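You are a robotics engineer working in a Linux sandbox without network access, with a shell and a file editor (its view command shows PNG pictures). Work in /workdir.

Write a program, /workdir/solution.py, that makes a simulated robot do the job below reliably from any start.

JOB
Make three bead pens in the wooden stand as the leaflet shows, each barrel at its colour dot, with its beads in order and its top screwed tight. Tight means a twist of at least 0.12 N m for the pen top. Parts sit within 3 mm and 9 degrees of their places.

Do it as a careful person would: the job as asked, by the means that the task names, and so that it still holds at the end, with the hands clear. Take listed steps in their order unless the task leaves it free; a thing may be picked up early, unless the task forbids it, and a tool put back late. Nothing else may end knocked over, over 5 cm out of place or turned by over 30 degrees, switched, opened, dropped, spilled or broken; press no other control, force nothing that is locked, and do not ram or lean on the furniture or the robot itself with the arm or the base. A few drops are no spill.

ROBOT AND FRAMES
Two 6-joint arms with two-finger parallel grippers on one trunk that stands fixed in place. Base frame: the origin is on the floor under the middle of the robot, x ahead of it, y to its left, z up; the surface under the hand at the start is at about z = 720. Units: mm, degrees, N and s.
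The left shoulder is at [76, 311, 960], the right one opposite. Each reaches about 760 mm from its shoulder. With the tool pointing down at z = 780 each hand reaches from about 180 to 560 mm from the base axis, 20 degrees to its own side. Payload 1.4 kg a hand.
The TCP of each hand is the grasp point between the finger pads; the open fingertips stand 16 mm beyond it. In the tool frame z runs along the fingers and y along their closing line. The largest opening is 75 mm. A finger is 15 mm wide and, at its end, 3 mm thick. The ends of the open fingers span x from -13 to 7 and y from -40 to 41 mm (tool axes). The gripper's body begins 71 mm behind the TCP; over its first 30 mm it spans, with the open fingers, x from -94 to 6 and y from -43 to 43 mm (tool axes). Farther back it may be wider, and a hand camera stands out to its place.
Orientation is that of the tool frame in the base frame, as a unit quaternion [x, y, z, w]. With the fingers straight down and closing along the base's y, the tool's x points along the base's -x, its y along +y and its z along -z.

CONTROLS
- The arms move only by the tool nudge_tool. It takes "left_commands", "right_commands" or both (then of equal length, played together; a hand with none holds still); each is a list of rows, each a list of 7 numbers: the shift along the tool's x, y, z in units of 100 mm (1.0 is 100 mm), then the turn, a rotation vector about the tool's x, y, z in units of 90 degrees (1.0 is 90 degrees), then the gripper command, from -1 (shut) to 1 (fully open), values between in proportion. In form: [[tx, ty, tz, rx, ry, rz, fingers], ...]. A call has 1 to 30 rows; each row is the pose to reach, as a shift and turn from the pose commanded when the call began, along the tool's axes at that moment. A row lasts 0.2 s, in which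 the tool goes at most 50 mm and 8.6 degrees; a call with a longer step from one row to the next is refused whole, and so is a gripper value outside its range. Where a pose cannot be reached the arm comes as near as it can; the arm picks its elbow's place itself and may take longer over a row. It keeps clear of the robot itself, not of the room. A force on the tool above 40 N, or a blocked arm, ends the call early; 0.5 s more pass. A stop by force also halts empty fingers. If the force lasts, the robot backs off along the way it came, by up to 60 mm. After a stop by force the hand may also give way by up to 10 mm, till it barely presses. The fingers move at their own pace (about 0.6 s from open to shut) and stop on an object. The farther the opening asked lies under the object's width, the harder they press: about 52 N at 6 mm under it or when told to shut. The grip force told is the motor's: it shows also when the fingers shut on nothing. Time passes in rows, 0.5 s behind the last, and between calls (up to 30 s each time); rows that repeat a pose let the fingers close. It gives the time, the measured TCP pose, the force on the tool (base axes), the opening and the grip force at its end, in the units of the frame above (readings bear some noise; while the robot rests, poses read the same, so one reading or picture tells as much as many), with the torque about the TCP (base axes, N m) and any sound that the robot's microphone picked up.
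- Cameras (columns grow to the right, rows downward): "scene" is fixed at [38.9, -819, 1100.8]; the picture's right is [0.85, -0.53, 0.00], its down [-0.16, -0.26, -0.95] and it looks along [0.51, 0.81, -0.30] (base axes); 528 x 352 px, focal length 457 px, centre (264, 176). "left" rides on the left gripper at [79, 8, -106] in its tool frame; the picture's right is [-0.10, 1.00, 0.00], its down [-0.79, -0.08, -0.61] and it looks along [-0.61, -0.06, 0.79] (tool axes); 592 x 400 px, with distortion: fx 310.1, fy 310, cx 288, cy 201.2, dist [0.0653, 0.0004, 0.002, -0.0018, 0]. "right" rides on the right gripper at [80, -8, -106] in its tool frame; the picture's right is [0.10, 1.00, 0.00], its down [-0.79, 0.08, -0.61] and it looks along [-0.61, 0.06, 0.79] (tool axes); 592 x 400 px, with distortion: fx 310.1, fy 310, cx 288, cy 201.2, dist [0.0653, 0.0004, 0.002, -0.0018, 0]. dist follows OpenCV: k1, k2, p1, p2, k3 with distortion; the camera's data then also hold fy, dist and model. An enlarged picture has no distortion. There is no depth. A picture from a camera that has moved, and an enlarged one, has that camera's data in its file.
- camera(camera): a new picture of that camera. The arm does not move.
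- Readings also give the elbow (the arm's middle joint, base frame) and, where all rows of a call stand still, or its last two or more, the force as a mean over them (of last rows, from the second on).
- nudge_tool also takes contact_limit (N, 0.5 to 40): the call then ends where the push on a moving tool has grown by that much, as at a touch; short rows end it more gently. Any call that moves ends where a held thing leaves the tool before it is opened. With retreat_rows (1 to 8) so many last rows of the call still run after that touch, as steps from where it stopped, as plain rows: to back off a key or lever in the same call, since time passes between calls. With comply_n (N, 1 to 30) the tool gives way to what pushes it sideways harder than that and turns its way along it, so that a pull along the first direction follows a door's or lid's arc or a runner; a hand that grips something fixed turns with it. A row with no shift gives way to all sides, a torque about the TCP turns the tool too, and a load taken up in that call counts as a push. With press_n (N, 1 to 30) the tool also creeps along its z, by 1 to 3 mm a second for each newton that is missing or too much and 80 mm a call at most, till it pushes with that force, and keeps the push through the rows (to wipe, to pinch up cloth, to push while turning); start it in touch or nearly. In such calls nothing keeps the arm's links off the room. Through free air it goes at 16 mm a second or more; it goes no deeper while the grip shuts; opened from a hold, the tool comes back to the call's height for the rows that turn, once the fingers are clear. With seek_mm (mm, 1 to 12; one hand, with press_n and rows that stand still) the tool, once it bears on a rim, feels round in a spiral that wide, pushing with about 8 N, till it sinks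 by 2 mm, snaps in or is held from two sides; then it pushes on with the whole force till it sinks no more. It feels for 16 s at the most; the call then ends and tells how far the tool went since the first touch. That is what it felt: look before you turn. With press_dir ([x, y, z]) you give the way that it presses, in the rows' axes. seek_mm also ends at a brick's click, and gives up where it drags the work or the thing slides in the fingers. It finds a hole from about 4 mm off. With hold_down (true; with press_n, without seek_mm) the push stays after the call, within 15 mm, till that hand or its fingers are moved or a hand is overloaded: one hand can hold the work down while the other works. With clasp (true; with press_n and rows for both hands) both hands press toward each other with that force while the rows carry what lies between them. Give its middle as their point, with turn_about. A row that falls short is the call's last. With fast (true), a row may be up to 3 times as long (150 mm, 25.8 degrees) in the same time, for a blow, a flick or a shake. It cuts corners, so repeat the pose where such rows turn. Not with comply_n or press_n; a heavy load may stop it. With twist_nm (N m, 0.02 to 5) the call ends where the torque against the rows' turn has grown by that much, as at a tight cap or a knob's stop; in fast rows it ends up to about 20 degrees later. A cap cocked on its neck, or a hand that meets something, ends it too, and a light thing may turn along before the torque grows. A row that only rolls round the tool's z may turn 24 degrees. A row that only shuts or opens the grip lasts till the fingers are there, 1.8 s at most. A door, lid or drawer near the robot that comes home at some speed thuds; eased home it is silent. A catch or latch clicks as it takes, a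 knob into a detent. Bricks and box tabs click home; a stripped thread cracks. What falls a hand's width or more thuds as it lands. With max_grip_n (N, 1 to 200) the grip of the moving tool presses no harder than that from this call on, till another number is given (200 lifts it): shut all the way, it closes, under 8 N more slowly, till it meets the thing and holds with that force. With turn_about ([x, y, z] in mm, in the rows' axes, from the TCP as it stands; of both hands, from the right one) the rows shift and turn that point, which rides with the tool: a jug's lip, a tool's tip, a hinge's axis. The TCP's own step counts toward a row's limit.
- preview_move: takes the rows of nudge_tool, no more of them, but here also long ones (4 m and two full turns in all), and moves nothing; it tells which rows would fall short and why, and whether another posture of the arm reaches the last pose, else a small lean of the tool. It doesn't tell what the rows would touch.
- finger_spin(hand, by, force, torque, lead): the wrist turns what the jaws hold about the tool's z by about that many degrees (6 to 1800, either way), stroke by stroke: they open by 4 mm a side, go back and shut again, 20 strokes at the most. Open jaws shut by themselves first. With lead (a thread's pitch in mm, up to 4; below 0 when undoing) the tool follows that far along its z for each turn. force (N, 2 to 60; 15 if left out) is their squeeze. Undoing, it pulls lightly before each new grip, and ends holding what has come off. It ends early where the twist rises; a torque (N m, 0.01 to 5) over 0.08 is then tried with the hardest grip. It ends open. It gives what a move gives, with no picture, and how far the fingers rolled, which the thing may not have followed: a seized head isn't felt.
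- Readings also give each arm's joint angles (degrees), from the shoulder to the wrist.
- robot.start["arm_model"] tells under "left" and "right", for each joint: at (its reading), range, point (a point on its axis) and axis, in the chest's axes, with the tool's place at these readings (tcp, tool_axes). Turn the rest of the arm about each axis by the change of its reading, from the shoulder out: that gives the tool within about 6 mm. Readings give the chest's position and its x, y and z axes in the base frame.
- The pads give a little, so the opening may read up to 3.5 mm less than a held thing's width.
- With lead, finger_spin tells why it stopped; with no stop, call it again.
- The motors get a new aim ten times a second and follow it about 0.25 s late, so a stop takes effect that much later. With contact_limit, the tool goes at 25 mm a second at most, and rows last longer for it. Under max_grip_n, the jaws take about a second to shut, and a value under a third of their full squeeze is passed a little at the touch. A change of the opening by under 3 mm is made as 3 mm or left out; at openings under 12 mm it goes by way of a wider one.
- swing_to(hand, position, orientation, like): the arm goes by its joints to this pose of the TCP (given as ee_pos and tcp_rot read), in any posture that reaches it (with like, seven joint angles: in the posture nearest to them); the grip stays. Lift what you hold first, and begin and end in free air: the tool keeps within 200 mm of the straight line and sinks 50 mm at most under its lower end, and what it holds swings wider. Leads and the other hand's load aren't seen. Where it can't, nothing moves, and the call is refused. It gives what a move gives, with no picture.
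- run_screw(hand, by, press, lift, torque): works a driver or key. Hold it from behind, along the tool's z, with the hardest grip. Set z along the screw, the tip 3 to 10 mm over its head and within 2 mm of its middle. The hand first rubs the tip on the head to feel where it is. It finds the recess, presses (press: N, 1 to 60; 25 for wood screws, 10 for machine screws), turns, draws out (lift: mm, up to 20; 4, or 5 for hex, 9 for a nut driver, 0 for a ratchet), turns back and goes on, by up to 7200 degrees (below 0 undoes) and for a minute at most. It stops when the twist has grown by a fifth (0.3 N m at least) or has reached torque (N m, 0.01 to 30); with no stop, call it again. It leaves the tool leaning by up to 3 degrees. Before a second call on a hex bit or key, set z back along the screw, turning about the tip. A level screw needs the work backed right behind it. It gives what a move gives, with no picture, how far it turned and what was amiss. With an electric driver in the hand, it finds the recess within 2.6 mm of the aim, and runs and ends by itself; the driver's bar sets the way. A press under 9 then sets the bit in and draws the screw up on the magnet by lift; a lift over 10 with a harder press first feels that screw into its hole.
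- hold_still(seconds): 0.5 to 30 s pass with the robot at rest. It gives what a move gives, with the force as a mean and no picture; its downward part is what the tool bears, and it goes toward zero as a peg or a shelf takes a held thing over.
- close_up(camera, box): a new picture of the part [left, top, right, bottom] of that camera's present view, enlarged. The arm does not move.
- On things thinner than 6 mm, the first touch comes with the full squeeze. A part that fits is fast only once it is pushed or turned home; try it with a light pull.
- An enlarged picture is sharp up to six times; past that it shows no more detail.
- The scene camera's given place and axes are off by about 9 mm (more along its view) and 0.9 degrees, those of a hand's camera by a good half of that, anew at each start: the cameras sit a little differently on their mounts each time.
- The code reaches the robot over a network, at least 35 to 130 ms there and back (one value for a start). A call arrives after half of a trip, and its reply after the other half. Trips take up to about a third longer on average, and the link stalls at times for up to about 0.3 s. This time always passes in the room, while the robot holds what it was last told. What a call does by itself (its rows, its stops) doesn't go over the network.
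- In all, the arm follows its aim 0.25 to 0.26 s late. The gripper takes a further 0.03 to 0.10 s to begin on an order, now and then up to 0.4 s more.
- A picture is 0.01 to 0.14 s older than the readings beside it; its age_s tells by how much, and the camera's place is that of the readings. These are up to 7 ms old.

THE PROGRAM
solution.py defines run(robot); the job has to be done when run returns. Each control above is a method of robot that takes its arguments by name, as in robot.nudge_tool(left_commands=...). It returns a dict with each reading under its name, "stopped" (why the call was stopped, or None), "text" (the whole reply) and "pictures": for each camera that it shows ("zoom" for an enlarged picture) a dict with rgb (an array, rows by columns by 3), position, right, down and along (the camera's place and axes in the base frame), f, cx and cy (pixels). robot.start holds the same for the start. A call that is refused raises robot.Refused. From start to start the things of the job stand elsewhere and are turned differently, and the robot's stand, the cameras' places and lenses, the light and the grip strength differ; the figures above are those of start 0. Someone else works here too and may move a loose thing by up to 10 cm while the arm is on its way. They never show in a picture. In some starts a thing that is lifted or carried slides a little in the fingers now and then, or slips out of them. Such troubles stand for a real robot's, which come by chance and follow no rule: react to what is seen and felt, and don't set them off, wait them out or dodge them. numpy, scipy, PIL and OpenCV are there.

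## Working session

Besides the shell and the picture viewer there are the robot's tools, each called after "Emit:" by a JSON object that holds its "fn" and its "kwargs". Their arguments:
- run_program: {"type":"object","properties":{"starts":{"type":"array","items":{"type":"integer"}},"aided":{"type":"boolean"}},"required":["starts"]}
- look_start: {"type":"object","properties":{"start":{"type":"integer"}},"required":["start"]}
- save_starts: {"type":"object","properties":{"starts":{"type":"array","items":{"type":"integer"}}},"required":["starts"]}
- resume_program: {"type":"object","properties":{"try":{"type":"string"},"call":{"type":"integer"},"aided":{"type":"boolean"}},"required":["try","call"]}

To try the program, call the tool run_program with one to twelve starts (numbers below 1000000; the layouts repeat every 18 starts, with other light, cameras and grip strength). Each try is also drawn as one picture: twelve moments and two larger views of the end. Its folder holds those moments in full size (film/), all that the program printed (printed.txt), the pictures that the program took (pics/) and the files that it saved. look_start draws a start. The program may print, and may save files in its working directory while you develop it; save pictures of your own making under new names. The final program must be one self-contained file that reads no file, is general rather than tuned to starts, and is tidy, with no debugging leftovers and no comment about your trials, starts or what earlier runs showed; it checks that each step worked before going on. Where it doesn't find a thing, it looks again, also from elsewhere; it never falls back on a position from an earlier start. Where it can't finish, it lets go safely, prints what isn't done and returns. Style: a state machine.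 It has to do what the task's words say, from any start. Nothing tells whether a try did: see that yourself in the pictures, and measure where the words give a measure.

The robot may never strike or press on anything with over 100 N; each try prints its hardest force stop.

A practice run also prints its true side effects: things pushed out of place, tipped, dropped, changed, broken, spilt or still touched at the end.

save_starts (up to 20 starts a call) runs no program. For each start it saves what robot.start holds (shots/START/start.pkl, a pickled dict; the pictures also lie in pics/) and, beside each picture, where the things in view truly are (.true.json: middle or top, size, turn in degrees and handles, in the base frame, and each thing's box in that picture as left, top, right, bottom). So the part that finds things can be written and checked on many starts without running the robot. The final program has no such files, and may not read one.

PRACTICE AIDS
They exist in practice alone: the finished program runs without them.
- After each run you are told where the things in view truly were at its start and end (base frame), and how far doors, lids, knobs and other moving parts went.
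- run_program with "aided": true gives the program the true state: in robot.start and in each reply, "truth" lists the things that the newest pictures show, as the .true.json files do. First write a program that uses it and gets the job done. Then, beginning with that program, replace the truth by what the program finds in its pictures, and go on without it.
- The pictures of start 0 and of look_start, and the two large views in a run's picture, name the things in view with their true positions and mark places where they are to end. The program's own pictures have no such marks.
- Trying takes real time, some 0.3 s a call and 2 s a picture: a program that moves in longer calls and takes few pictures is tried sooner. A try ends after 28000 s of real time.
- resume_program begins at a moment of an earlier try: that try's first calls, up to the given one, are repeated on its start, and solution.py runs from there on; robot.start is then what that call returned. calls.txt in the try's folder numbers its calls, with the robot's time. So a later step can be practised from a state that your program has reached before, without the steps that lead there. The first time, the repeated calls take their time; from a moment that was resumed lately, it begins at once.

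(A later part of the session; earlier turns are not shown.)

```bash
cd /workdir && cat src/20_view.py src/30_find.py
```

```text
# ---------------------------------------------------------------- pictures

class View:
    """A picture of a hand camera, placed in the room by that arm's present calibration."""

    def __init__(self, arm, q, picture):
        self.arm, self.q = arm, q
        self.rgb = np.asarray(picture["rgb"])
        self.f = picture["f"]
        self.centre = np.array([picture["cx"], picture["cy"]]) - 0.5
        self.size = np.array(self.rgb.shape[1::-1])
        self.place()

    def place(self):
        self.at, self.axes = self.arm.camera_pose(self.q)

    def project(self, points):
        local = (points - self.at) @ self.axes
        return self.centre + self.f * local[..., :2] / np.maximum(local[..., 2:], 1.0)

    def ray(self, pixels):
        flat = (np.asarray(pixels, float) - self.centre) / self.f
        return unit(np.concatenate([flat, np.ones_like(flat[..., :1])], -1) @ self.axes.T)

    def on_level(self, pixels, z):
        ray = self.ray(pixels)
        return self.at + ray * ((z - self.at[2]) / np.minimum(ray[..., 2:], -1e-3))

    def planes(self, pixel):
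        """The upright and the sloping plane through a pixel's ray, each as its normal and a point."""
        ray = self.ray(pixel)
        right = unit(np.cross(ray, UP))
        return [(right, self.at), (np.cross(right, ray), self.at)]

    def scale(self, point):
        """Pixels per mm at a point."""
        return self.f / np.maximum((point - self.at) @ self.axes[:, 2], 1.0)

    def shows(self, points, margin=0.0):
        """Whether points lie in the picture, with a margin in mm."""
        pixels, border = self.project(points), margin * self.scale(points)[..., None]
        return np.all((pixels >= border) & (pixels <= self.size - 1 - border), axis=-1)

    def warp(self, corner, across, down, shape):
        """The picture on a flat grid of the room, in units of the mat's colour."""
        lens = np.array([[self.f, 0, self.centre[0]], [0, self.f, self.centre[1]], [0, 0, 1]])
        grid = lens @ self.axes.T @ np.c_[across, down, corner - self.at]
        middle = corner + across * shape[0] / 2 + down * shape[1] / 2
        shrink = self.scale(middle) * np.linalg.norm(across)
        rgb = self.rgb.astype(np.float32)
        if shrink > 1.3:
            rgb = cv2.GaussianBlur(rgb, (0, 0), 0.4 * shrink)
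        flat = cv2.warpPerspective(rgb, grid, tuple(int(n) for n in shape),
                                   flags=cv2.INTER_LINEAR | cv2.WARP_INVERSE_MAP, borderMode=cv2.BORDER_REPLICATE)
        return flat / np.float32(self.arm.white)


class Plan:
    """A view laid onto a level plane of the room."""

    def __init__(self, view, z, detail, bounds=BENCH):
        self.view, self.detail = view, detail
        corners = view.on_level(np.array([[0, 0], [1, 0], [0, 1], [1, 1]]) * (view.size - 1), z)[:, :2]
        low, high = np.clip(corners.min(0), *bounds), np.clip(corners.max(0), *bounds)
        self.corner = np.r_[low, z]
        shape = np.maximum((high - low) * detail, 8)
        self.image = view.warp(self.corner, np.array([1, 0, 0]) / detail, np.array([0, 1, 0]) / detail, shape)

    def points(self, columns, rows):
        return self.corner + np.stack([columns, rows, np.zeros_like(rows)], -1) / self.detail

    def peaks(self, score, least, apart, margin):
        """The places of the score's peaks, the highest first."""
        size = 2 * int(apart * self.detail) + 1
        rows, columns = np.nonzero((score > least) & (score >= cv2.dilate(score, np.ones((size, size)))))
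        order = np.argsort(-score[rows, columns])
        points = self.points(columns[order], rows[order])
        return points[self.view.shows(points, margin)]


class Patch:
    """The part of a view round a point, seen square on, upright and at a fixed scale.

    Places in it are given in mm to the right of and above that point.
    """

    def __init__(self, view, point, half=(20.0, 20.0), detail=4.0):
        self.view, self.point, self.detail = view, point, detail
        self.distance = np.linalg.norm(point - view.at)
        self.along = (point - view.at) / self.distance
        self.right = unit(np.cross(self.along, UP))
        self.up = np.cross(self.right, self.along)
        self.middle = np.rint(np.array(half) * detail)
        self.image = view.warp(self.room(self.middle * [-1, 1] / detail), self.right / detail,
                               -self.up / detail, 2 * self.middle + 1)

    def room(self, places):
        return self.point + places[..., :1] * self.right + places[..., 1:] * self.up

    def flat(self, points):
        out = points - self.view.at
        return np.stack([out @ self.right, out @ self.up], -1) * (self.distance / (out @ self.along))[..., None]

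    def pixel(self, places):
        return self.view.project(self.room(places))

    def sample(self, places, image=None):
        image = self.image if image is None else image
        grid = np.float32(self.middle + places * [1, -1] * self.detail).reshape(1, -1, 2)
        values = cv2.remap(image, grid, None, cv2.INTER_LINEAR, borderMode=cv2.BORDER_REPLICATE)
        return values.reshape(places.shape[:-1] + image.shape[2:])

    def blurred(self, mm):
        return cv2.GaussianBlur(self.image, (0, 0), mm * self.detail)

    def shifted(self, image, places, reach):
        """For each place the square of the image round it."""
        span = int(reach * self.detail)
        padded = np.pad(image, [(span, span)] * 2 + [(0, 0)] * (image.ndim - 2), mode="edge")
        at = np.clip(np.rint(self.middle + places * [1, -1] * self.detail), 0, 2 * self.middle).astype(int)
        return np.array([padded[row:row + 2 * span + 1, column:column + 2 * span + 1] for column, row in at])

    def summit(self, score):
        """The shift at which a square of scores is highest, and that score."""
        at, best = summit(score)
        return (at - len(score) // 2) * [1, -1] / self.detail, best

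    @cached_property
    def slopes(self):
        """The structure tensor of the colours (right-right, right-up, up-up)."""
        down, across = np.gradient(self.blurred(1 / self.detail) * self.detail, axis=(0, 1))
        return np.stack([(across * across).mean(-1), -(across * down).mean(-1), (down * down).mean(-1)], -1)

    def hide(self, outline, margin=0.8):
        """Leaves the edges in and next to an outline out of all matching."""
        mask = np.zeros(self.image.shape[:2], np.uint8)
        corners = np.int32(np.rint(self.middle + outline * [1, -1] * self.detail))
        cv2.fillPoly(mask, [corners], 1)
        cv2.polylines(mask, [corners], True, 1, int(2 * margin * self.detail))
        self.slopes[mask > 0] = 0

    def edges(self, places, normals, reach, faint=0.04):
        """For each place and each shift, how clear an edge with that place's normal shows there."""
        xx, xy, yy = np.moveaxis(self.shifted(self.slopes, places, reach), -1, 0)
        nx, ny = np.float32(normals).T[:, :, None, None]
        square = nx * nx * xx + 2 * nx * ny * xy + ny * ny * yy
        strength = np.sqrt(xx + yy)
        return np.clip(3 * square / (xx + yy + 1e-9) - 2, 0, 1) * strength / (strength + faint)

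    def match(self, places, normals, reach):
        """The shift at which an outline lies best on the edges, and the share of it that does."""
        return self.summit(self.edges(places, normals, reach).mean(0))


def summit(score):
    """Column and row of the highest score, between the pixels, and that score."""
    row, column = np.unravel_index(score.argmax(), score.shape)
    near = np.pad(score, 1, mode="reflect")[row:row + 3, column:column + 3]
    fine = [(a - c) / min(2 * (a - 2 * b + c), -1e-9) for a, b, c in (near[1], near[:, 1])]
    return np.array([column, row]) + fine, score[row, column]


def moved(planes, shift):
    return [(normal, at + shift) for normal, at in planes]


def meeting(planes, guess, leeway=(8.0, 8.0, 8.0)):
    """The point that lies best on the planes, and near the guess where they leave it free."""
    normals = np.array([normal for normal, _ in planes])
    misses = np.array([normal @ (at - guess) for normal, at in planes])
    return guess + np.linalg.solve(normals.T @ normals + np.diag((0.3 / np.array(leeway)) ** 2), normals.T @ misses)


def rim(places, count=56):
    """Evenly spaced points on the convex outline of places, and their outward normals."""
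    hull = cv2.convexHull(np.float32(places))[:, 0].astype(float)
    hull = np.vstack([hull, hull[:1]])
    run = np.r_[0, np.cumsum(np.linalg.norm(np.diff(hull, axis=0), axis=1))]

    def walk(lead):
        stops = (np.arange(count) + lead) % count * run[-1] / count
        return np.c_[np.interp(stops, run, hull[:, 0]), np.interp(stops, run, hull[:, 1])]

    return walk(0), unit(walk(0.4) - walk(-0.4)) @ np.array([[0, -1], [1, 0]])

# ---------------------------------------------------------------- finding things in a view

@dataclass
class Seen:
    """A thing in a view: anchor is the point of it that shows at pixel."""
    kind: str
    view: View
    pixel: np.ndarray
    anchor: np.ndarray
    score: float
    axis: np.ndarray = None


def mat_colour(views):
    pixels = np.vstack([view.rgb[::4, ::4].reshape(-1, 3) for view in views]).astype(float)
    plain = (pixels.min(1) > 0.72 * pixels.max(1)) & (pixels.max(1) > 70)
    return np.median(pixels[plain], 0)


def colour_gap(colours, reference):
    """How unlike two colours are, with little weight on their brightness."""
    gap = np.log(colours + 0.15) - np.log(np.asarray(reference) + 0.15)
    shade = gap.mean(-1, keepdims=True)
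    return np.linalg.norm(gap - 0.72 * shade, axis=-1)


def likeness(colours, reference):
    """1 where the hue and depth of a colour are the reference's, 0 for greys and other hues."""
    tint, wanted = (np.log(c + 0.15) - np.log(c + 0.15).mean(-1, keepdims=True)
                    for c in (colours, np.float32(reference)))
    share = tint @ wanted / (wanted @ wanted)
    stray = np.linalg.norm(tint - share[..., None] * wanted, axis=-1) / np.linalg.norm(wanted)
    return np.clip(share - 0.8 * stray, 0, 0.7) / 0.7


def dark_spots(view, z, radius, least):
    """Places on a level where a dark disc of this radius has a brighter ring all round it."""
    plan = Plan(view, z, 4 / radius)
    light = np.log(cv2.GaussianBlur(plan.image.max(-1), (0, 0), 1.5) + 0.06)
    ring = np.zeros((15, 15), np.uint8)
    cv2.circle(ring, (7, 7), 7, 1)
    return plan.peaks(cv2.erode(light, ring) - light, least, 2 * radius, 1.8 * radius)


def lumps(view):
    """Places on the mat where something small and compact shows."""
    plan = Plan(view, MAT_Z + 7, 1.5)
    down, across = np.gradient(cv2.GaussianBlur(plan.image, (0, 0), 0.8), axis=(0, 1))
    xx, xy, yy = (cv2.GaussianBlur((a * b).mean(-1), (0, 0), 7) for a, b in
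                  ((across, across), (across, down), (down, down)))
    return plan.peaks(np.sqrt(np.abs((xx + yy) / 2 - np.hypot((xx - yy) / 2, xy))), 0.008, 8, 6)


def hole_in(patch, mouth, radius, reach):
    """Where a dark upright hole near mouth shows in the patch, and how much darker than its rim it is."""
    def ring(size):
        return patch.flat(mouth + circle(size * radius, count=20))

    light = patch.blurred(radius / 8).max(-1)
    inner, outer = (patch.shifted(np.sqrt(light), ring(size), reach).mean(0) for size in (0.75, 1.3))
    shift, _ = patch.summit(outer - inner)
    dark, bright = (patch.sample(ring(size) + shift, light) + 0.06 for size in (0.5, 1.7))
    return patch.flat(mouth) + shift, np.log(np.quantile(bright, 0.1) / np.median(dark))


def fit_outline(patch, centre, shape, reach, axes=np.eye(3)):
    """The shift, the score and the facing at which a part's outline fits best."""
    facings = np.arange(0, 60, 10) if shape is FACETED else [0]
    return max((patch.match(*rim(patch.flat(centre + shape.hull(facing) @ axes.T)), reach) + (facing,)
                for facing in facings), key=lambda fit: fit[1])


def body_colour(patch, place, radius):
    return np.median(patch.sample(place + np.vstack([circle(k * radius)[:, :2] for k in (0.4, 0.6, 0.8)])), 0)


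def upright_bead(view, mouth):
    """The bead whose hole shows near mouth, or None."""
    patch = Patch(view, mouth, (20, 22))
    place, depth = hole_in(patch, mouth, BORE, 1.5)
    if depth < 0.5:
        return None
    pixel, best = patch.pixel(place), None
    colour = body_colour(patch, place + patch.flat(mouth - 5 * UP), 6.5)
    for kind, (shape, reference) in KINDS.items():
        gap = colour_gap(colour, reference)
        if gap < 0.45 and shape is not CAP:
            anchor = view.on_level(pixel, MAT_Z + shape.height / 2 + shape.mouth)
            score = fit_outline(patch, anchor - shape.mouth * UP, shape, 0.75)[1] - 0.35 * gap
            if best is None or score > best.score:
                best = Seen(kind, view, pixel, anchor, score, UP)
    return best if best and best.score > 0.3 and view.shows(best.anchor - 4 * UP, 6) else None


def upright_beads(view):
    beads = (upright_bead(view, mouth) for mouth in dark_spots(view, MAT_Z + 12, BORE, 0.25)[:25])
    return [bead for bead in beads if bead]


def part_near(view, kind, centre, reach):
    """A part of this kind that lies any way up, by its outline and its colour; or None."""
    shape, reference = KINDS[kind]
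    patch = Patch(view, centre, (14 + reach, 15 + reach))
    if shape in (ROUND, FACETED):
        shift, score = patch.match(*rim(circle(7.8)[:, :2]), reach)
    else:
        shift, score, _ = fit_outline(patch, centre, shape, reach)
    if score < 0.25 or colour_gap(body_colour(patch, shift, 0.4 * shape.width), reference) > 0.4:
        return None
    if shape is CAP:
        light = patch.sample(shift + np.vstack([circle(r)[:, :2] for r in (1.5, 3, 4.5)])).mean(-1)
        if light.std() < 0.12 * light.mean():
            return None
        fits = [fit_outline(patch, centre, CAP, reach, frame(lying))[:2] for lying in level(np.arange(0, 180, 15))]
        shift, score = max(fits + [(shift, score)], key=lambda fit: fit[1])
    if score < 0.33 or not view.shows(patch.room(shift), 8):
        return None
    return Seen(kind, view, patch.pixel(shift), view.on_level(patch.pixel(shift), centre[2]), score)


def likely_places(view, kind):
    """Where a view shows a blob of a kind's colour or, for the grey kinds, any lump."""
    reference = KINDS[kind][1]
    if np.ptp(reference) < 0.2:
        return lumps(view)
    plan = Plan(view, MAT_Z + 7, 1.0)
    like = likeness(plan.image, reference)
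    return plan.peaks(cv2.GaussianBlur(like, (0, 0), 3) - cv2.GaussianBlur(like, (0, 0), 12), 0.25, 8, 6)


def resting_axis(sightings, shape):
    """The axis of a part that was seen from several sides, toward its upper or closed end."""
    slopes = (90,) if shape in (CAP, FLAT) else (35, 46, 57, 68, 79, 90)
    axes = [UP, -UP] + [turn(UP, yaw) @ turn((0, 1, 0), slope) @ UP for slope in slopes for yaw in range(0, 360, 10)]
    scores = np.zeros(len(axes))
    for seen in sightings:
        patch = Patch(seen.view, seen.anchor, detail=6.0)
        light = patch.blurred(0.25).max(-1) + 0.06
        for k, axis in enumerate(axes):
            turned, shift = frame(axis), np.zeros(2)
            if shape is not FACETED:
                shift, score, _ = fit_outline(patch, seen.anchor, shape, 1.2, turned)
                scores[k] += 3 * score
            for end in (-1,) if shape is CAP else (-1, 1):
                rings = (seen.anchor + circle(size * BORE, end * shape.mouth) @ turned.T for size in (0.5, 1.6))
                inner, outer = (patch.sample(patch.flat(ring) + shift, light) for ring in rings)
                hole = np.clip(np.log(np.quantile(outer, 0.2) / np.median(inner)), 0, 0.8) - 0.2
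                scores[k] += hole * np.clip(-3 * end * axis @ patch.along - 0.5, 0, 1)
    dbg('  axes', [(np.round(axes[k], 2).tolist(), round(scores[k], 2)) for k in np.argsort(-scores)[:3]], scores[:2])
    best = axes[scores.argmax()]
    return best if shape is CAP or best[2] > -0.5 else UP


def likest(colour, kinds, most):
    """The kind that has this colour, or None."""
    gap, kind = min((colour_gap(colour, KINDS[kind][1]), kind) for kind in kinds)
    return kind if gap < most else None


def sockets(view):
    """The holes of the stand, each named after the colour of its dot."""
    found = []
    for mouth in dark_spots(view, STAND_TOP_Z - 1, SOCKET_RADIUS, 0.6)[:8]:
        patch = Patch(view, mouth, (30, 45))
        place, depth = hole_in(patch, mouth, SOCKET_RADIUS, 2.5)
        wood = patch.sample(place + patch.flat(mouth + circle(13.0)))
        if depth < 0.7 or np.quantile(colour_gap(wood, (1.0, 0.72, 0.42)), 0.8) > 0.3:
            continue
        pixel = patch.pixel(place)
        anchor = view.on_level(pixel, STAND_TOP_Z - 1)
        dot = anchor + DOT_FROM_SOCKET + np.linspace(-14, 14, 15)[:, None] * UP
        colours = patch.sample(patch.flat(dot))
        colour = np.median(colours[np.argsort(colours[:, 2] / colours.sum(1))[-5:]], 0)
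        kind = likest(colour * 0.9 / colour.max(), LEAFLET, 0.5)
        if kind and view.shows(dot[7], 5):
            found.append(Seen(kind + " socket", view, pixel, anchor, depth))
    return found


def barrel_near(view, kind, end, reach, axis=-UP, leans=(0,)):
    """The end of a barrel's coloured part, which runs from there along axis; or None."""
    patch = Patch(view, end, (36 + reach, 36 + reach) if len(leans) > 1 else (12 + reach, 34 + reach))
    like, best = likeness(patch.blurred(0.15), KINDS[kind][1]), (0.25, None, None)
    for lean in leans:
        way = turn(patch.along, lean) @ axis
        side = unit(np.cross(patch.along, way))
        arc = np.radians(np.linspace(-55, 55, 10))[:, None]
        outward = np.vstack([np.repeat([side, -side], 12, 0), np.sin(arc) * side + np.cos(arc) * np.cross(side, way)
                             * -np.sign(np.cross(side, way) @ patch.along)])
        lengths = np.r_[np.tile(np.linspace(2, 32, 12), 2), np.zeros(10)]
        places = patch.flat(end + BARREL_RADIUS * outward + lengths[:, None] * way)
        normals = unit(patch.flat(end + np.vstack([outward[:24], np.tile(-way, (10, 1))])))
        inner, outer = (patch.shifted(like, places + k * normals, reach) for k in (-0.9, 0.9))
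        shift, step = patch.summit((inner - outer).mean(0))
        body = patch.sample(patch.flat(end + np.arange(8, 32, 3)[:, None] * way) + shift, like)
        if step > best[0] and np.median(body) > 0.5:
            best = step, patch.pixel(shift), way
    step, pixel, way = best
    if way is None or not view.shows(end, 8):
        return None
    return Seen(kind + " barrel", view, pixel, view.on_level(pixel, end[2]), step, way)


def barrels_near(view, neck):
    """The upright barrels that have their necks level with this one and within 150 mm of it."""
    plan = Plan(view, neck[2], 1.0, neck[:2] + [[-150], [150]])
    levels = [view.warp(plan.corner - down * UP, *np.eye(3)[:2], plan.image.shape[1::-1])
              for down in (-12, 6, 14, 22, 30, 38)]
    found = []
    for kind in LEAFLET:
        like = [likeness(image, KINDS[kind][1]) for image in levels]
        score = cv2.GaussianBlur(np.min(like[1:], 0) - like[0], (0, 0), 1.5)
        barrels = [barrel_near(view, kind, point, 8) for point in plan.peaks(score, 0.3, 20, 8)[:3]]
        found += sorted(filter(None, barrels), key=lambda seen: seen.score)[-1:]
    return found


def fingertip(view, side, width):
    """One fingertip against a light ground; its anchor is in the tool's frame."""
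    detail = 6
    tip = FINGERTIP * [1, side, 1] + [0, side * width / 2, 0]
    p, rot = view.arm.true_pose(view.q)
    corner, outward, back = p + rot @ (tip + [0, -20 * side, 26]), side * rot[:, 1] / detail, -rot[:, 2] / detail
    light = view.warp(corner, outward, back, (40 * detail, 52 * detail)).max(-1)
    ground = cv2.dilate(cv2.GaussianBlur(light, (0, 0), 2), np.ones((15, 15)))
    dark = np.clip((0.85 - light / np.maximum(ground, 0.5)) / 0.55, 0, 1)
    _, labels = cv2.connectedComponents(np.uint8(dark > 0.5))
    dark *= cv2.dilate(np.uint8(np.isin(labels, labels[-1]) & (labels > 0)), np.ones((7, 7)))
    y, z = np.meshgrid(np.arange(-30, 31) / detail, np.arange(-24, 31) / detail)
    wedge = np.clip(0.5 + 2.5 * np.minimum.reduce([z, 1.4 + 0.28 * z - y, 1.4 + 0.12 * z + y]), 0, 1)
    misfit = cv2.matchTemplate(dark, np.float32(wedge), cv2.TM_SQDIFF) / wedge.sum()
    (column, row), score = summit(-misfit)
    if score < -0.25:
        return None
    return Seen("tip", view, view.project(corner + (column + 30) * outward + (row + 24) * back), tip, 1 + score)


def rod_near(view, tip, length, reach, end=True):
    """The tip of an upright rod of which so much is bare, or None. Without its end in view only sideways."""
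    patch = Patch(view, tip, (6 + reach, length + 8), detail=7.0)
    drop, best = -patch.flat(tip - length * UP)[1], (0, None)
    for lean in np.arange(-0.06, 0.061, 0.02) if length > 12 else [0.0]:
        def sides(heights):
            places = np.array([(lean * h + side * ROD_RADIUS, h) for h in heights for side in (-1, 1)])
            return patch.edges(places, np.tile([1, 0], (len(places), 1)), reach, 0.08).reshape(len(heights), 2, -1)

        score = sides(np.linspace(-drop, -1.5, 12)).mean(0).prod(0) ** 0.5
        side = int(np.sqrt(len(score)))
        if end:
            dome = level(np.arange(30, 151, 20))[:, :2]
            cap = patch.edges(dome * [1.3, 1.5] - [0, 1.4], dome, reach, 0.08).mean(0).ravel()
            score = 0.7 * score + 0.3 * cap - 0.25 * sides(np.linspace(0.6, 2.4, 4)).mean((0, 1))
        else:
            score = score - np.repeat(np.abs(np.arange(side) - side // 2), side)
        shift, score = patch.summit(score.reshape(side, side))
        best = max(best, (score, shift), key=lambda fit: fit[0])
    return Seen("rod", view, patch.pixel(best[1]), tip, best[0]) if best[0] > 0.3 else None


def finger_near(patch, p, rot, width, reach):
    """The shift and score at which the other hand's nearer finger fits best, and its outline there."""
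    side = np.sign((patch.view.at - p) @ rot[:, 1])
    skin = finger_points(width)
    skin = skin[(skin[:, 1] * side > 0) & (skin[:, 2] > -15)]
    outline, normals = rim(patch.flat(p + skin @ rot.T), 120)
    end = np.linalg.norm(outline - patch.flat(p + rot @ [0, side * width / 2, 16]), axis=1) < 17
    light = np.log(patch.blurred(0.2).max(-1) + 0.1)
    inner, outer = (patch.shifted(light, outline[end] + k * normals[end], reach) for k in (-0.45, 0.45))
    deep = patch.shifted(light, outline[end] - 2 * normals[end], reach)
    shift, score = patch.summit((np.tanh(outer - inner) * np.clip(-2 * deep - 0.4, 0, 1)).mean(0))
    return shift, score, outline + shift
```

```bash
cd /workdir && cat src/40_calibrate.py src/50_room.py src/55_grips.py
```

```text
# ---------------------------------------------------------------- calibration

@dataclass(eq=False)
class Mark:
    """A point that stands still in the room, at a height known to within leeway."""
    at: np.ndarray
    leeway: float
    z: float = field(init=False)

    def __post_init__(self):
        self.at, self.z = np.array(self.at), self.at[2]


class Calibration:
    """Fits the errors of both arms and the places of marks to all that the cameras saw."""

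    def __init__(self, arms):
        self.arms = arms
        self.sightings = []
        self.spans = []

    def add(self, seen, mark=None, noise=0.4):
        """Notes a sighting of a mark or, without one, of a point of the camera's own hand."""
        view = seen.view
        slope = (seen.pixel - view.centre) / view.f
        self.sightings.append((view.arm, view.q, slope, mark, seen.anchor, noise))

    def solve(self, rounds=4):
        marks = list(dict.fromkeys(s[3] for s in self.sightings if s[3] is not None))
        count = len(Arm.USUAL_ERRORS)
        first = count * len(self.arms)
        prior = np.r_[np.tile(Arm.USUAL_ERRORS, len(self.arms)), np.ravel([(*m.at[:2], m.z) for m in marks])]
        spread = np.r_[np.tile(Arm.ERROR_SPREAD, len(self.arms)), np.ravel([(100, 100, m.leeway) for m in marks])]
        x = np.r_[np.ravel([arm.errors for arm in self.arms]), np.ravel([m.at for m in marks])]
        for _ in range(rounds):
            firmness = 1 / (spread ** 2 + (prior - x) ** 2 / 6)
            normal, pull = np.diag(firmness), (prior - x) * firmness
            self.misses = []
            for k, arm in enumerate(self.arms):
                own = [s for s in self.sightings if s[0] is arm]
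                if own:
                    columns = np.array([first + 3 * marks.index(s[3]) if s[3] else -1 for s in own])
                    miss, jac = self.linearise(arm, own, x, slice(k * count, (k + 1) * count), columns)
                    weight = np.repeat(1 / (1 + (miss ** 2).sum(1) / 4), 2)
                    normal += jac.T @ (jac * weight[:, None])
                    pull -= jac.T @ (miss.ravel() * weight)
                    self.misses.append(miss)
            for a, b, length in self.spans:
                i, j = (first + 3 * marks.index(mark) for mark in (a, b))
                between, row = x[j:j + 3] - x[i:i + 3], np.zeros(len(x))
                row[i:i + 3], row[j:j + 3] = -unit(between), unit(between)
                normal += np.outer(row, row) / 0.1 ** 2
                pull += row * (length - np.linalg.norm(between)) / 0.1 ** 2
            x = x + np.linalg.solve(normal, pull)
        for k, arm in enumerate(self.arms):
            arm.errors = x[k * count:(k + 1) * count]
        for mark, at in zip(marks, x[first:].reshape(-1, 3)):
            mark.at = at

    @staticmethod
    def linearise(arm, sightings, x, errors, columns):
        """The misses of one arm's sightings, in units of their noise, and how they change with x."""
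        _, q, slopes, _, anchors, noise = (np.array(column) for column in zip(*sightings))
        fixed = columns >= 0
        spots = x[columns[:, None] + np.arange(3)]

        def misses(values, shift=0.0):
            p, rot = arm.true_pose(q, values)
            at, axes = arm.camera_pose(q, values)
            points = np.where(fixed[:, None], spots + shift, p + np.einsum("nij,nj->ni", rot, anchors))
            local = np.einsum("ni,nij->nj", points - at, axes)
            return (local[:, :2] - slopes * local[:, 2:]) / (noise * np.sqrt(1 + (slopes ** 2).sum(1)))[:, None]

        miss = misses(x[errors])
        jac = np.zeros(miss.shape + x.shape)
        for k, step in enumerate(np.eye(len(x[errors])) * 1e-3):
            jac[:, :, errors.start + k] = (misses(x[errors] + step) - miss) * 1e3
        for k, step in enumerate(np.eye(3)):
            jac[fixed, :, columns[fixed] + k] = (misses(x[errors], step) - miss)[fixed]
        return miss, jac.reshape(-1, len(x))

# ---------------------------------------------------------------- the room and ways through it

@dataclass(eq=False)
class Part:
    """A loose bead, top or barrel. Its mark lies rise above its middle; axis is None while unknown."""
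    kind: str
    mark: Mark
    rise: float = 0.0
    axis: np.ndarray = None
    facing: float = 0.0

    @property
    def centre(self):
        return self.mark.at - self.rise * UP

    @property
    def shape(self):
        return KINDS[self.kind][0]

    @property
    def upright(self):
        return self.axis is not None and self.axis[2] > 0.98

    @property
    def rest(self):
        """How far its middle is above what it lies on."""
        if self.axis is None:
            return self.shape.height / 2
        return -(self.shape.hull(self.facing) @ frame(self.axis).T)[:, 2].min()


@dataclass(eq=False)
class Pen:
    """A place in the stand and what has been built there."""
    colour: str
    socket: Mark
    seated: bool = False
    layers: int = 0
    tight: bool = False

    @property
    def neck(self):
        return self.socket.at * [1, 1, 0] + (SOCKET_FLOOR_Z + BARREL_LENGTH - COLLAR) * UP

    @property
    def tip(self):
        return self.neck + (COLLAR + ROD_LENGTH) * UP

    @property
    def waist(self):
        return self.socket.at * [1, 1, 0] + HOLD_Z * UP

    @property
    def crown(self):
        """The middle of its top."""
        return self.filled(4) + (CAP.height / 2 + 0.5) * UP

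    @property
    def beads(self):
        return LEAFLET[self.colour][:min(self.layers, 4)]

    def filled(self, count):
        """The point of the rod up to which its first beads reach."""
        return self.neck + (COLLAR + sum(KINDS[kind][0].height for kind in LEAFLET[self.colour][:count])) * UP


def finger_points(opening):
    """Points on the skin of both fingers, in the tool's frame."""
    return np.array([(x, side * (opening / 2 + y), z) for z, front, thickness in FINGER
                     for x in np.linspace(FINGERTIP[0], front, 3 + int(-front / 14))
                     for side in (-1, 1) for y in (0, thickness / 2, thickness)])


def hand_balls():
    """Balls (x, y, z, radius) that fill the gripper's body, its motor and its camera."""
    body = [(x, y, -86, 17) for x in (-8, -32, -56, -80) for y in (-28, 0, 28)]
    motor = [(-44, 0, z, 33) for z in (-120, -140, -160)]
    bracket = [(x, 0, -141 + x / 14, 8) for x in (0, 15, 30, 45, 60)]
    camera = [(x, y, z, 8) for x, z in ((86, -114), (94, -124), (75, -122), (83, -133)) for y in (-13, 0, 13)]
    return np.array(body + motor + bracket + camera, float)


def body(arm, q, opening, load=()):
    """Centres and radii of balls that stand for an arm at joint angles q, with what it carries."""
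    p, rot, _, joints = arm.chain.links(q + arm.bend(q))
    fingers = finger_points(opening)
    balls = np.vstack([np.c_[fingers, np.zeros(len(fingers))], hand_balls(), *load])
    share = np.linspace(0, 1, 5)[:, None]
    links = [joints[..., None, k, :] * (1 - share) + joints[..., None, k + 1, :] * share for k in (2, 3)]
    centres = np.concatenate([p[..., None, :] + balls[:, :3] @ rot.swapaxes(-1, -2), *links], -2)
    return centres, np.r_[balls[:, 3], np.full(10, 45.0)]


def apart(still, moving):
    """The gap between each ball of the moving body and the still one."""
    (their_centres, their_radii), (centres, radii) = still, moving
    return np.min([cKDTree(their_centres[their_radii == r]).query(centres, distance_upper_bound=150)[0] - r
                   for r in np.unique(their_radii)], 0) - radii


def box_distance(points, low, high):
    out = np.maximum(low - points, points - high)
    return np.linalg.norm(np.maximum(out, 0), axis=-1) + np.minimum(out.max(-1), 0)


class Room:
    """What is known to stand where, and which poses and paths keep clear of it."""

    def __init__(self, arms):
        self.arms = arms
        self.pens, self.parts, self.barrels = [], [], []
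        self.origin, self.axes = np.array([520.0, 0.0, 0.0]), np.eye(3)

    def other(self, arm):
        return self.arms[arm is self.arms[0]]

    def align(self):
        """Takes the board's place from the sockets."""
        at = np.array(sorted((pen.socket.at for pen in self.pens), key=lambda p: p[1]))
        self.origin, self.axes = at.mean(0) * [1, 1, 0], turn(UP, heading(at[-1] - at[0]) - 90)

    def on_board(self, points):
        return self.origin + np.asarray(points, float) @ self.axes.T

    def local(self, points):
        return (points - self.origin) @ self.axes

    def off_mat(self, points):
        """How far points are outside the mat's edge; below zero within."""
        return box_distance(self.local(points)[..., :2], *MAT[:, :2])

    def floor(self, points):
        return np.where(self.off_mat(points) < 0, MAT_Z, TABLE_Z)

    def gaps(self, points, ignore=()):
        """The distance of points from the nearest thing on the table."""
        posts = [(part.centre, 0, 9.5) for part in self.parts if part not in ignore]
        for barrel in self.barrels:
            if barrel not in ignore:
                posts += [(barrel.mark.at - 75 * UP, 75, 5), (barrel.mark.at, COLLAR + ROD_LENGTH, 2)]
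        for pen in self.pens:
            if pen.seated and pen not in ignore:
                posts += [(pen.neck - 50 * UP, 50, 5), (pen.neck + 10 * UP, 54, 9.5 if pen.layers else 2)]
        posts += [(pin, 4, 1.5) for pin in self.on_board(PINS)]
        local = self.local(points)
        gaps = box_distance(points, *PLATE)
        for low, high in FIXTURES:
            gaps = np.minimum(gaps, box_distance(local, low, high))
        for foot, height, radius in posts:
            gaps = np.minimum(gaps, box_distance(points, foot, foot + height * UP) - radius)
        return gaps

    def clearance(self, arm, q, opening, ignore=(), load=(), hands_gap=20.0):
        """How far an arm at q keeps from everything; fingertips count as 6 mm off the mat when on it."""
        centres, radii = body(arm, q, opening, load)
        local = self.local(centres)
        floor = np.minimum(box_distance(local, *MAT), box_distance(local, *TABLE)) + 6 * (radii == 0)
        other = self.other(arm)
        gaps = np.minimum(self.gaps(centres, ignore), floor) - radii
        if np.isfinite(hands_gap):
            gaps = np.minimum(gaps, apart(body(other, other.q, other.width), (centres, radii)) - hands_gap)
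        return gaps.min(-1)

    @staticmethod
    def postures(arm, p, rot):
        """Joint angles for tool poses, and a cost that is endless out of reach and grows near limits."""
        q, miss = arm.joints_for(p, rot)
        limits = arm.chain.limits + np.outer(np.arange(6) == 2, [16, -18])
        room = np.minimum(q - limits[:, 0], limits[:, 1] - q).min(-1)
        return q, np.where((miss < 0.5) & (room > 4), np.maximum(1 - room / 24, 0) ** 2 * 3, np.inf)

    def way_to(self, arm, p, yaw, tilt, ignore=(), load=(), hands_gap=20.0):
        """A joint path to a pose: the lowest that keeps clear, or else the one that keeps clearest."""
        here, axes = arm.pose()
        ends = [(here, *yaw_and_tilt(axes)), (p, yaw, tilt)]
        best = None
        for height, back in [(0, 0)] + list(itertools.product((810, 870, 930, 980), (0, 50, 110))):
            stops = []
            for at, its_yaw, its_tilt in ends:
                if at[2] < height - 10:
                    top = at * [1, 1, 0] + height * UP - back * unit((at - arm.chain.base) * [1, 1, 0])
                    stops.append((top, its_yaw, its_tilt))
            if height and not stops:
                continue
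            path, miss = arm.route(stops + ends[1:])
            if miss.max() > 1 or path[:, 2].max() > 160:
                continue
            whole = np.vstack([arm.q, path])
            gaps = self.clearance(arm, whole, max(arm.width, arm.opening), ignore, load, hands_gap)
            steps = np.linalg.norm(np.diff(arm.chain.pose(whole)[0], axis=0), axis=1)
            gone = np.r_[0, np.cumsum(steps)]
            need = np.minimum(28, np.minimum(gaps[0] + 0.2 * gone, gaps[-1] + 0.2 * (gone[-1] - gone)) - 4)
            spare = (gaps - need).min()
            if spare >= 0:
                return path
            if gaps[1:-1].min(initial=99) > 4 and (best is None or spare > best[0]):
                best = spare, path
        if best is None:
            raise Trouble("no clear way for the %s arm" % arm.side)
        return best[1]

    def viewpoints(self, arm, target, yaw, tilt, distance, ignore=(), sway=(40, 20, 70)):
        """Tool poses (position, yaw, tilt) that show the target, those nearest to the wish first."""
        steps = np.array(list(itertools.product(*(np.linspace(-1, 1, n) for n in (9, 7, 5)))))
        yaws, tilts, distances = (steps * sway + [yaw, tilt, distance]).T
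        rot = attitude(yaws, tilts)
        eye = target - distances[:, None] * (rot @ arm.mount_axes @ unit(np.array([0, -0.33, 1])))
        p = eye - rot @ arm.mount_at
        q, cost = self.postures(arm, p, rot)
        cost = cost + (steps ** 2) @ [3, 1.5, 1]
        if any(isinstance(thing, Pen) for thing in ignore):
            cost[np.abs(unit((eye - target) * [1, 1, 0]) @ self.axes[:, 0]) < 0.24] += 4
        for k in np.argsort(cost)[:np.isfinite(cost).sum()]:
            sight = target + np.linspace(25, distances[k], 40)[:, None] * unit(eye[k] - target)
            if self.gaps(sight, ignore).min() > 4 and self.clearance(arm, q[k], arm.opening) > 25:
                yield p[k], yaws[k], tilts[k]

# ---------------------------------------------------------------- choosing how to hold things

@dataclass
class Grip:
    """A way to take a part: the tool's pose on it, and the tilt and heading at which it is let go."""
    arm: Arm
    p: np.ndarray
    yaw: float
    tilt: float
    cost: float
    last_tilt: float = 0.0
    last_yaw: float = 0.0

    @property
    def rot(self):
        return attitude(self.yaw, self.tilt)


def jaws_for(shape):
    return shape.width + 10


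def pinch_points(rise, tilts):
    """For each tilt the point between the pads, rise above their lowest corner, that is safest to aim at."""
    sin, cos = np.sin(np.radians(tilts)), np.cos(np.radians(tilts))
    inset = np.minimum(1.5 + (rise - 1.5 * (sin + cos)) / (2 * np.maximum(sin, 0.01)), 6.0)
    depth = (rise - (inset - TIP_WIDTH * (sin < 0)) * sin) / cos
    return HEEL - np.stack([inset, 0 * inset, depth], -1)


def pinch_poses(room, part, yaws, tilts):
    """Where the TCP goes to pinch a part low down, and how deep in the pads the part then sits."""
    rot, points = attitude(yaws, tilts), pinch_points(part.rest, tilts)
    p = part.centre - (rot @ points[..., None])[..., 0]
    tips = p[:, None] + finger_points(jaws_for(part.shape))[:58] @ rot.swapaxes(-1, -2)
    raised = np.maximum((np.where(room.off_mat(tips) < 2, MAT_Z, TABLE_Z) - tips[..., 2]).max(1), 0)
    return p + raised[:, None] * UP, (HEEL - points)[:, 2] - raised + 4 * (part.shape is CAP and part.upright)


def grips(room, arm, part, tilts, yaws=None):
    """The ways in which an arm can take a part, with their costs."""
    azimuth = heading(part.centre - arm.chain.base)
    if yaws is None and part.shape is FACETED:
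        yaws = (part.facing + 30 + np.add.outer(np.arange(0, 360, 60), [-7, 0, 7])).ravel()
    elif yaws is None:
        yaws = azimuth + np.arange(-110, 111, 10)
    yaws, tilts = (grid.ravel() for grid in np.meshgrid(yaws, tilts))
    p, depth = pinch_poses(room, part, yaws, tilts)
    q, cost = room.postures(arm, np.array([p, p + 45 * UP]), attitude(yaws, tilts))
    cost = cost.mean(0) + (wrap(yaws - azimuth) / 50) ** 2 + np.where(depth > 1, np.maximum(3.2 - depth, 0) * 4, np.inf)
    usable = np.flatnonzero(np.isfinite(cost))
    if len(usable) == 0:
        return []
    gaps = room.clearance(arm, q[:, usable], jaws_for(part.shape), [part], hands_gap=-np.inf).min(0)
    return [Grip(arm, p[k], yaws[k], tilts[k], cost[k] + max(6 - gap, 0) ** 2 / 3, tilts[k])
            for k, gap in zip(usable, gaps) if gap > 0]


def stretch(q):
    """A cost for postures in which the arm is too straight to be moved finely."""
    return (np.maximum(STRETCHED - q[..., 2], 0) / 12) ** 2


def threading_yaws(room, arm, pen, tilts):
    """For each tilt the best heading of an arm at a pen's rod, and its cost."""
    swings = np.arange(-40, 41, 10)
    yaws = heading(pen.tip - arm.chain.base) + swings
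    rot = attitude(*np.meshgrid(yaws, tilts))
    p = pen.tip + np.array([35, -8])[:, None, None, None] * UP - rot @ [2, 0, 12]
    q, cost = room.postures(arm, p, rot)
    cost = cost.max(0) + stretch(q[1]) + ((swings + 10 * arm.sign) / 25) ** 2
    return {tilt: (yaws[row.argmin()], row.min()) for tilt, row in zip(tilts, cost)}


def best_grip(room, part, pen):
    """The best way to take an upright part and bring it to a pen with the same hand, or None."""
    tilts, found = np.arange(0, 46, 5), []
    for arm in room.arms:
        at_rod = threading_yaws(room, arm, pen, tilts)
        for grip in grips(room, arm, part, tilts):
            grip.cost += at_rod[grip.tilt][1] + ((grip.tilt - 20) / 20) ** 2
            found.append(grip)
    return min((grip for grip in found if np.isfinite(grip.cost)), key=lambda grip: grip.cost, default=None)


def moving_grip(room, part):
    """The best way to take a part that is to be put down elsewhere and, if it can be, stood up; or None."""
    found, tilts = [], np.arange(-35, 61, 5)
    if part.axis[2] < -0.9:
        ways = [(None, 80.0)]
    elif part.upright:
        ways = [(None, 0.0)]
    else:
        ends = [part.axis] if part.shape is CAP else [part.axis, -part.axis]
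        ways = [([heading(sense * end)], sense * np.degrees(np.arccos(end[2]))) for end in ends for sense in (1, -1)]
    for arm, (yaws, slope) in itertools.product(room.arms, ways):
        for grip in grips(room, arm, part, tilts, yaws):
            grip.last_tilt = np.clip(grip.tilt + slope, -20, 50)
            short = abs(grip.tilt + slope - grip.last_tilt)
            if short > 18:
                grip.last_tilt, grip.cost = grip.tilt, grip.cost + 40
            else:
                grip.cost += (short / 8) ** 2
            grip.cost += ((grip.tilt - 15) / 30) ** 2 + ((grip.last_tilt - 15) / 25) ** 2
            found.append(grip)
    return min(found, key=lambda grip: grip.cost, default=None)


def free_spot(room, held, tilt, near):
    """A place on the mat and a heading for putting a held part down at this tilt, so that it can be used."""
    arm = held.arm
    spots = room.on_board([(x, y, MAT_Z) for x in range(-135, 96, 23) for y in range(-390, 391, 30)])
    spots = spots[room.gaps(spots + 7 * UP) > 24]
    swings = np.arange(-90, 91, 15)
    yaws = heading(spots - arm.chain.base)[:, None] + swings
    rot = attitude(yaws, tilt)
    p = spots[:, None] + 8 * UP - rot @ held.centre
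    q, cost = room.postures(arm, np.array([p, p + 45 * UP]), rot)
    cost = cost.sum(0) + stretch(q[0]) + np.linalg.norm(spots - near, axis=1)[:, None] / 50 + (swings / 60) ** 2
    axis = attitude(0, tilt) @ held.axis
    if abs(axis[2]) < 0.9:
        cost += (wrap(swings + heading(axis)) / 30) ** 2
    for k in np.argsort(cost, axis=None)[:min(np.isfinite(cost).sum(), 300)]:
        row, column = np.unravel_index(k, cost.shape)
        if room.clearance(arm, q[0, row, column], 30, hands_gap=-np.inf) > 4.5:
            return spots[row], yaws[row, column]
    raise Trouble("no place to put the %s part down" % held.part.kind)


def barrel_grip(room, barrel, pen):
    """The best way to take an upright barrel under its neck and bring it to its socket, or None."""
    found, tilts = [], np.arange(35, 61, 5)
    for arm in room.arms:
        ends = []
        for neck, rise in ((barrel.mark.at, 0), (pen.neck, 15)):
            p, swings = neck - (BARREL_GRIP - rise) * UP, np.arange(-40, 41, 10)
            yaws = heading(p - arm.chain.base) + swings
            q, cost = room.postures(arm, np.array([p, p + 45 * UP])[:, None, None], attitude(*np.meshgrid(yaws, tilts)))
            gaps = room.clearance(arm, q[0], 32, [barrel], hands_gap=-np.inf)
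            ends.append((yaws, cost.sum(0) + stretch(q[0]) + np.maximum(14 - gaps, 0) + (swings / 25) ** 2))
        for row, tilt in enumerate(tilts):
            cost = sum(cost[row].min() for _, cost in ends) + abs(tilt - 48) / 10
            yaw, last_yaw = (yaws[cost[row].argmin()] for yaws, cost in ends)
            found.append(Grip(arm, barrel.mark.at - BARREL_GRIP * UP, yaw, tilt, cost, tilt, last_yaw))
    return min((grip for grip in found if np.isfinite(grip.cost)), key=lambda grip: grip.cost, default=None)


@dataclass
class Stance:
    """How one hand holds a barrel still while the other turns the top from one heading to another."""
    holder: Arm
    yaw: float
    turner: Arm
    tilt: float
    first: float
    last: float

    @property
    def point(self):
        return pinch_points(TURN_RISE, self.tilt)


def stances(room, pen):
    """The ways to screw a pen's top, the best first."""
    found = []
    for holder in room.arms:
        turner = room.other(holder)
        yaws = -holder.sign * np.arange(-30, 101, 10.0)
        rot = attitude(yaws, HOLD_TILT)
        q, cost = room.postures(holder, pen.waist - rot @ HOLD_POINT, rot)
        gaps = room.clearance(holder, q, 24, [pen], hands_gap=-np.inf)
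        cost = cost + stretch(q) + np.where(gaps > 3, np.maximum(8 - gaps, 0), np.inf)
        sweep, tilts = np.arange(-130, 131, 10.0), np.arange(0, 61, 5.0)
        rot = attitude(*np.meshgrid(sweep, tilts))
        reach = (rot @ pinch_points(TURN_RISE, tilts)[:, None, :, None])[..., 0]
        turning, strain = room.postures(turner, pen.crown - reach, rot)
        strain += stretch(turning) + np.maximum(14 - room.clearance(turner, turning, 22, [pen], hands_gap=-np.inf), 0)
        usable = strain < 12
        for k in np.flatnonzero(np.isfinite(cost)):
            gaps = np.full(strain.shape, -np.inf)
            gaps[usable] = apart(body(holder, q[k], 10), body(turner, turning[usable], 22)).min(-1)
            costs = strain + (np.maximum(12 - gaps, 0) / 3) ** 2 + cost[k] + tilts[:, None] / 30
            for count in range(4, 11):
                total = np.lib.stride_tricks.sliding_window_view(costs, count, 1).max(-1) - 4 * np.log((count - 1) / 9)
                row, column = np.unravel_index(total.argmin(), total.shape)
                found.append((total[row, column], Stance(holder, yaws[k], turner, tilts[row],
                                                         sweep[column + count - 1], sweep[column])))
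    dbg('merit', min(m for m, _ in found))
    return [stance for total, stance in sorted(found, key=lambda pair: pair[0]) if total < 30]
```

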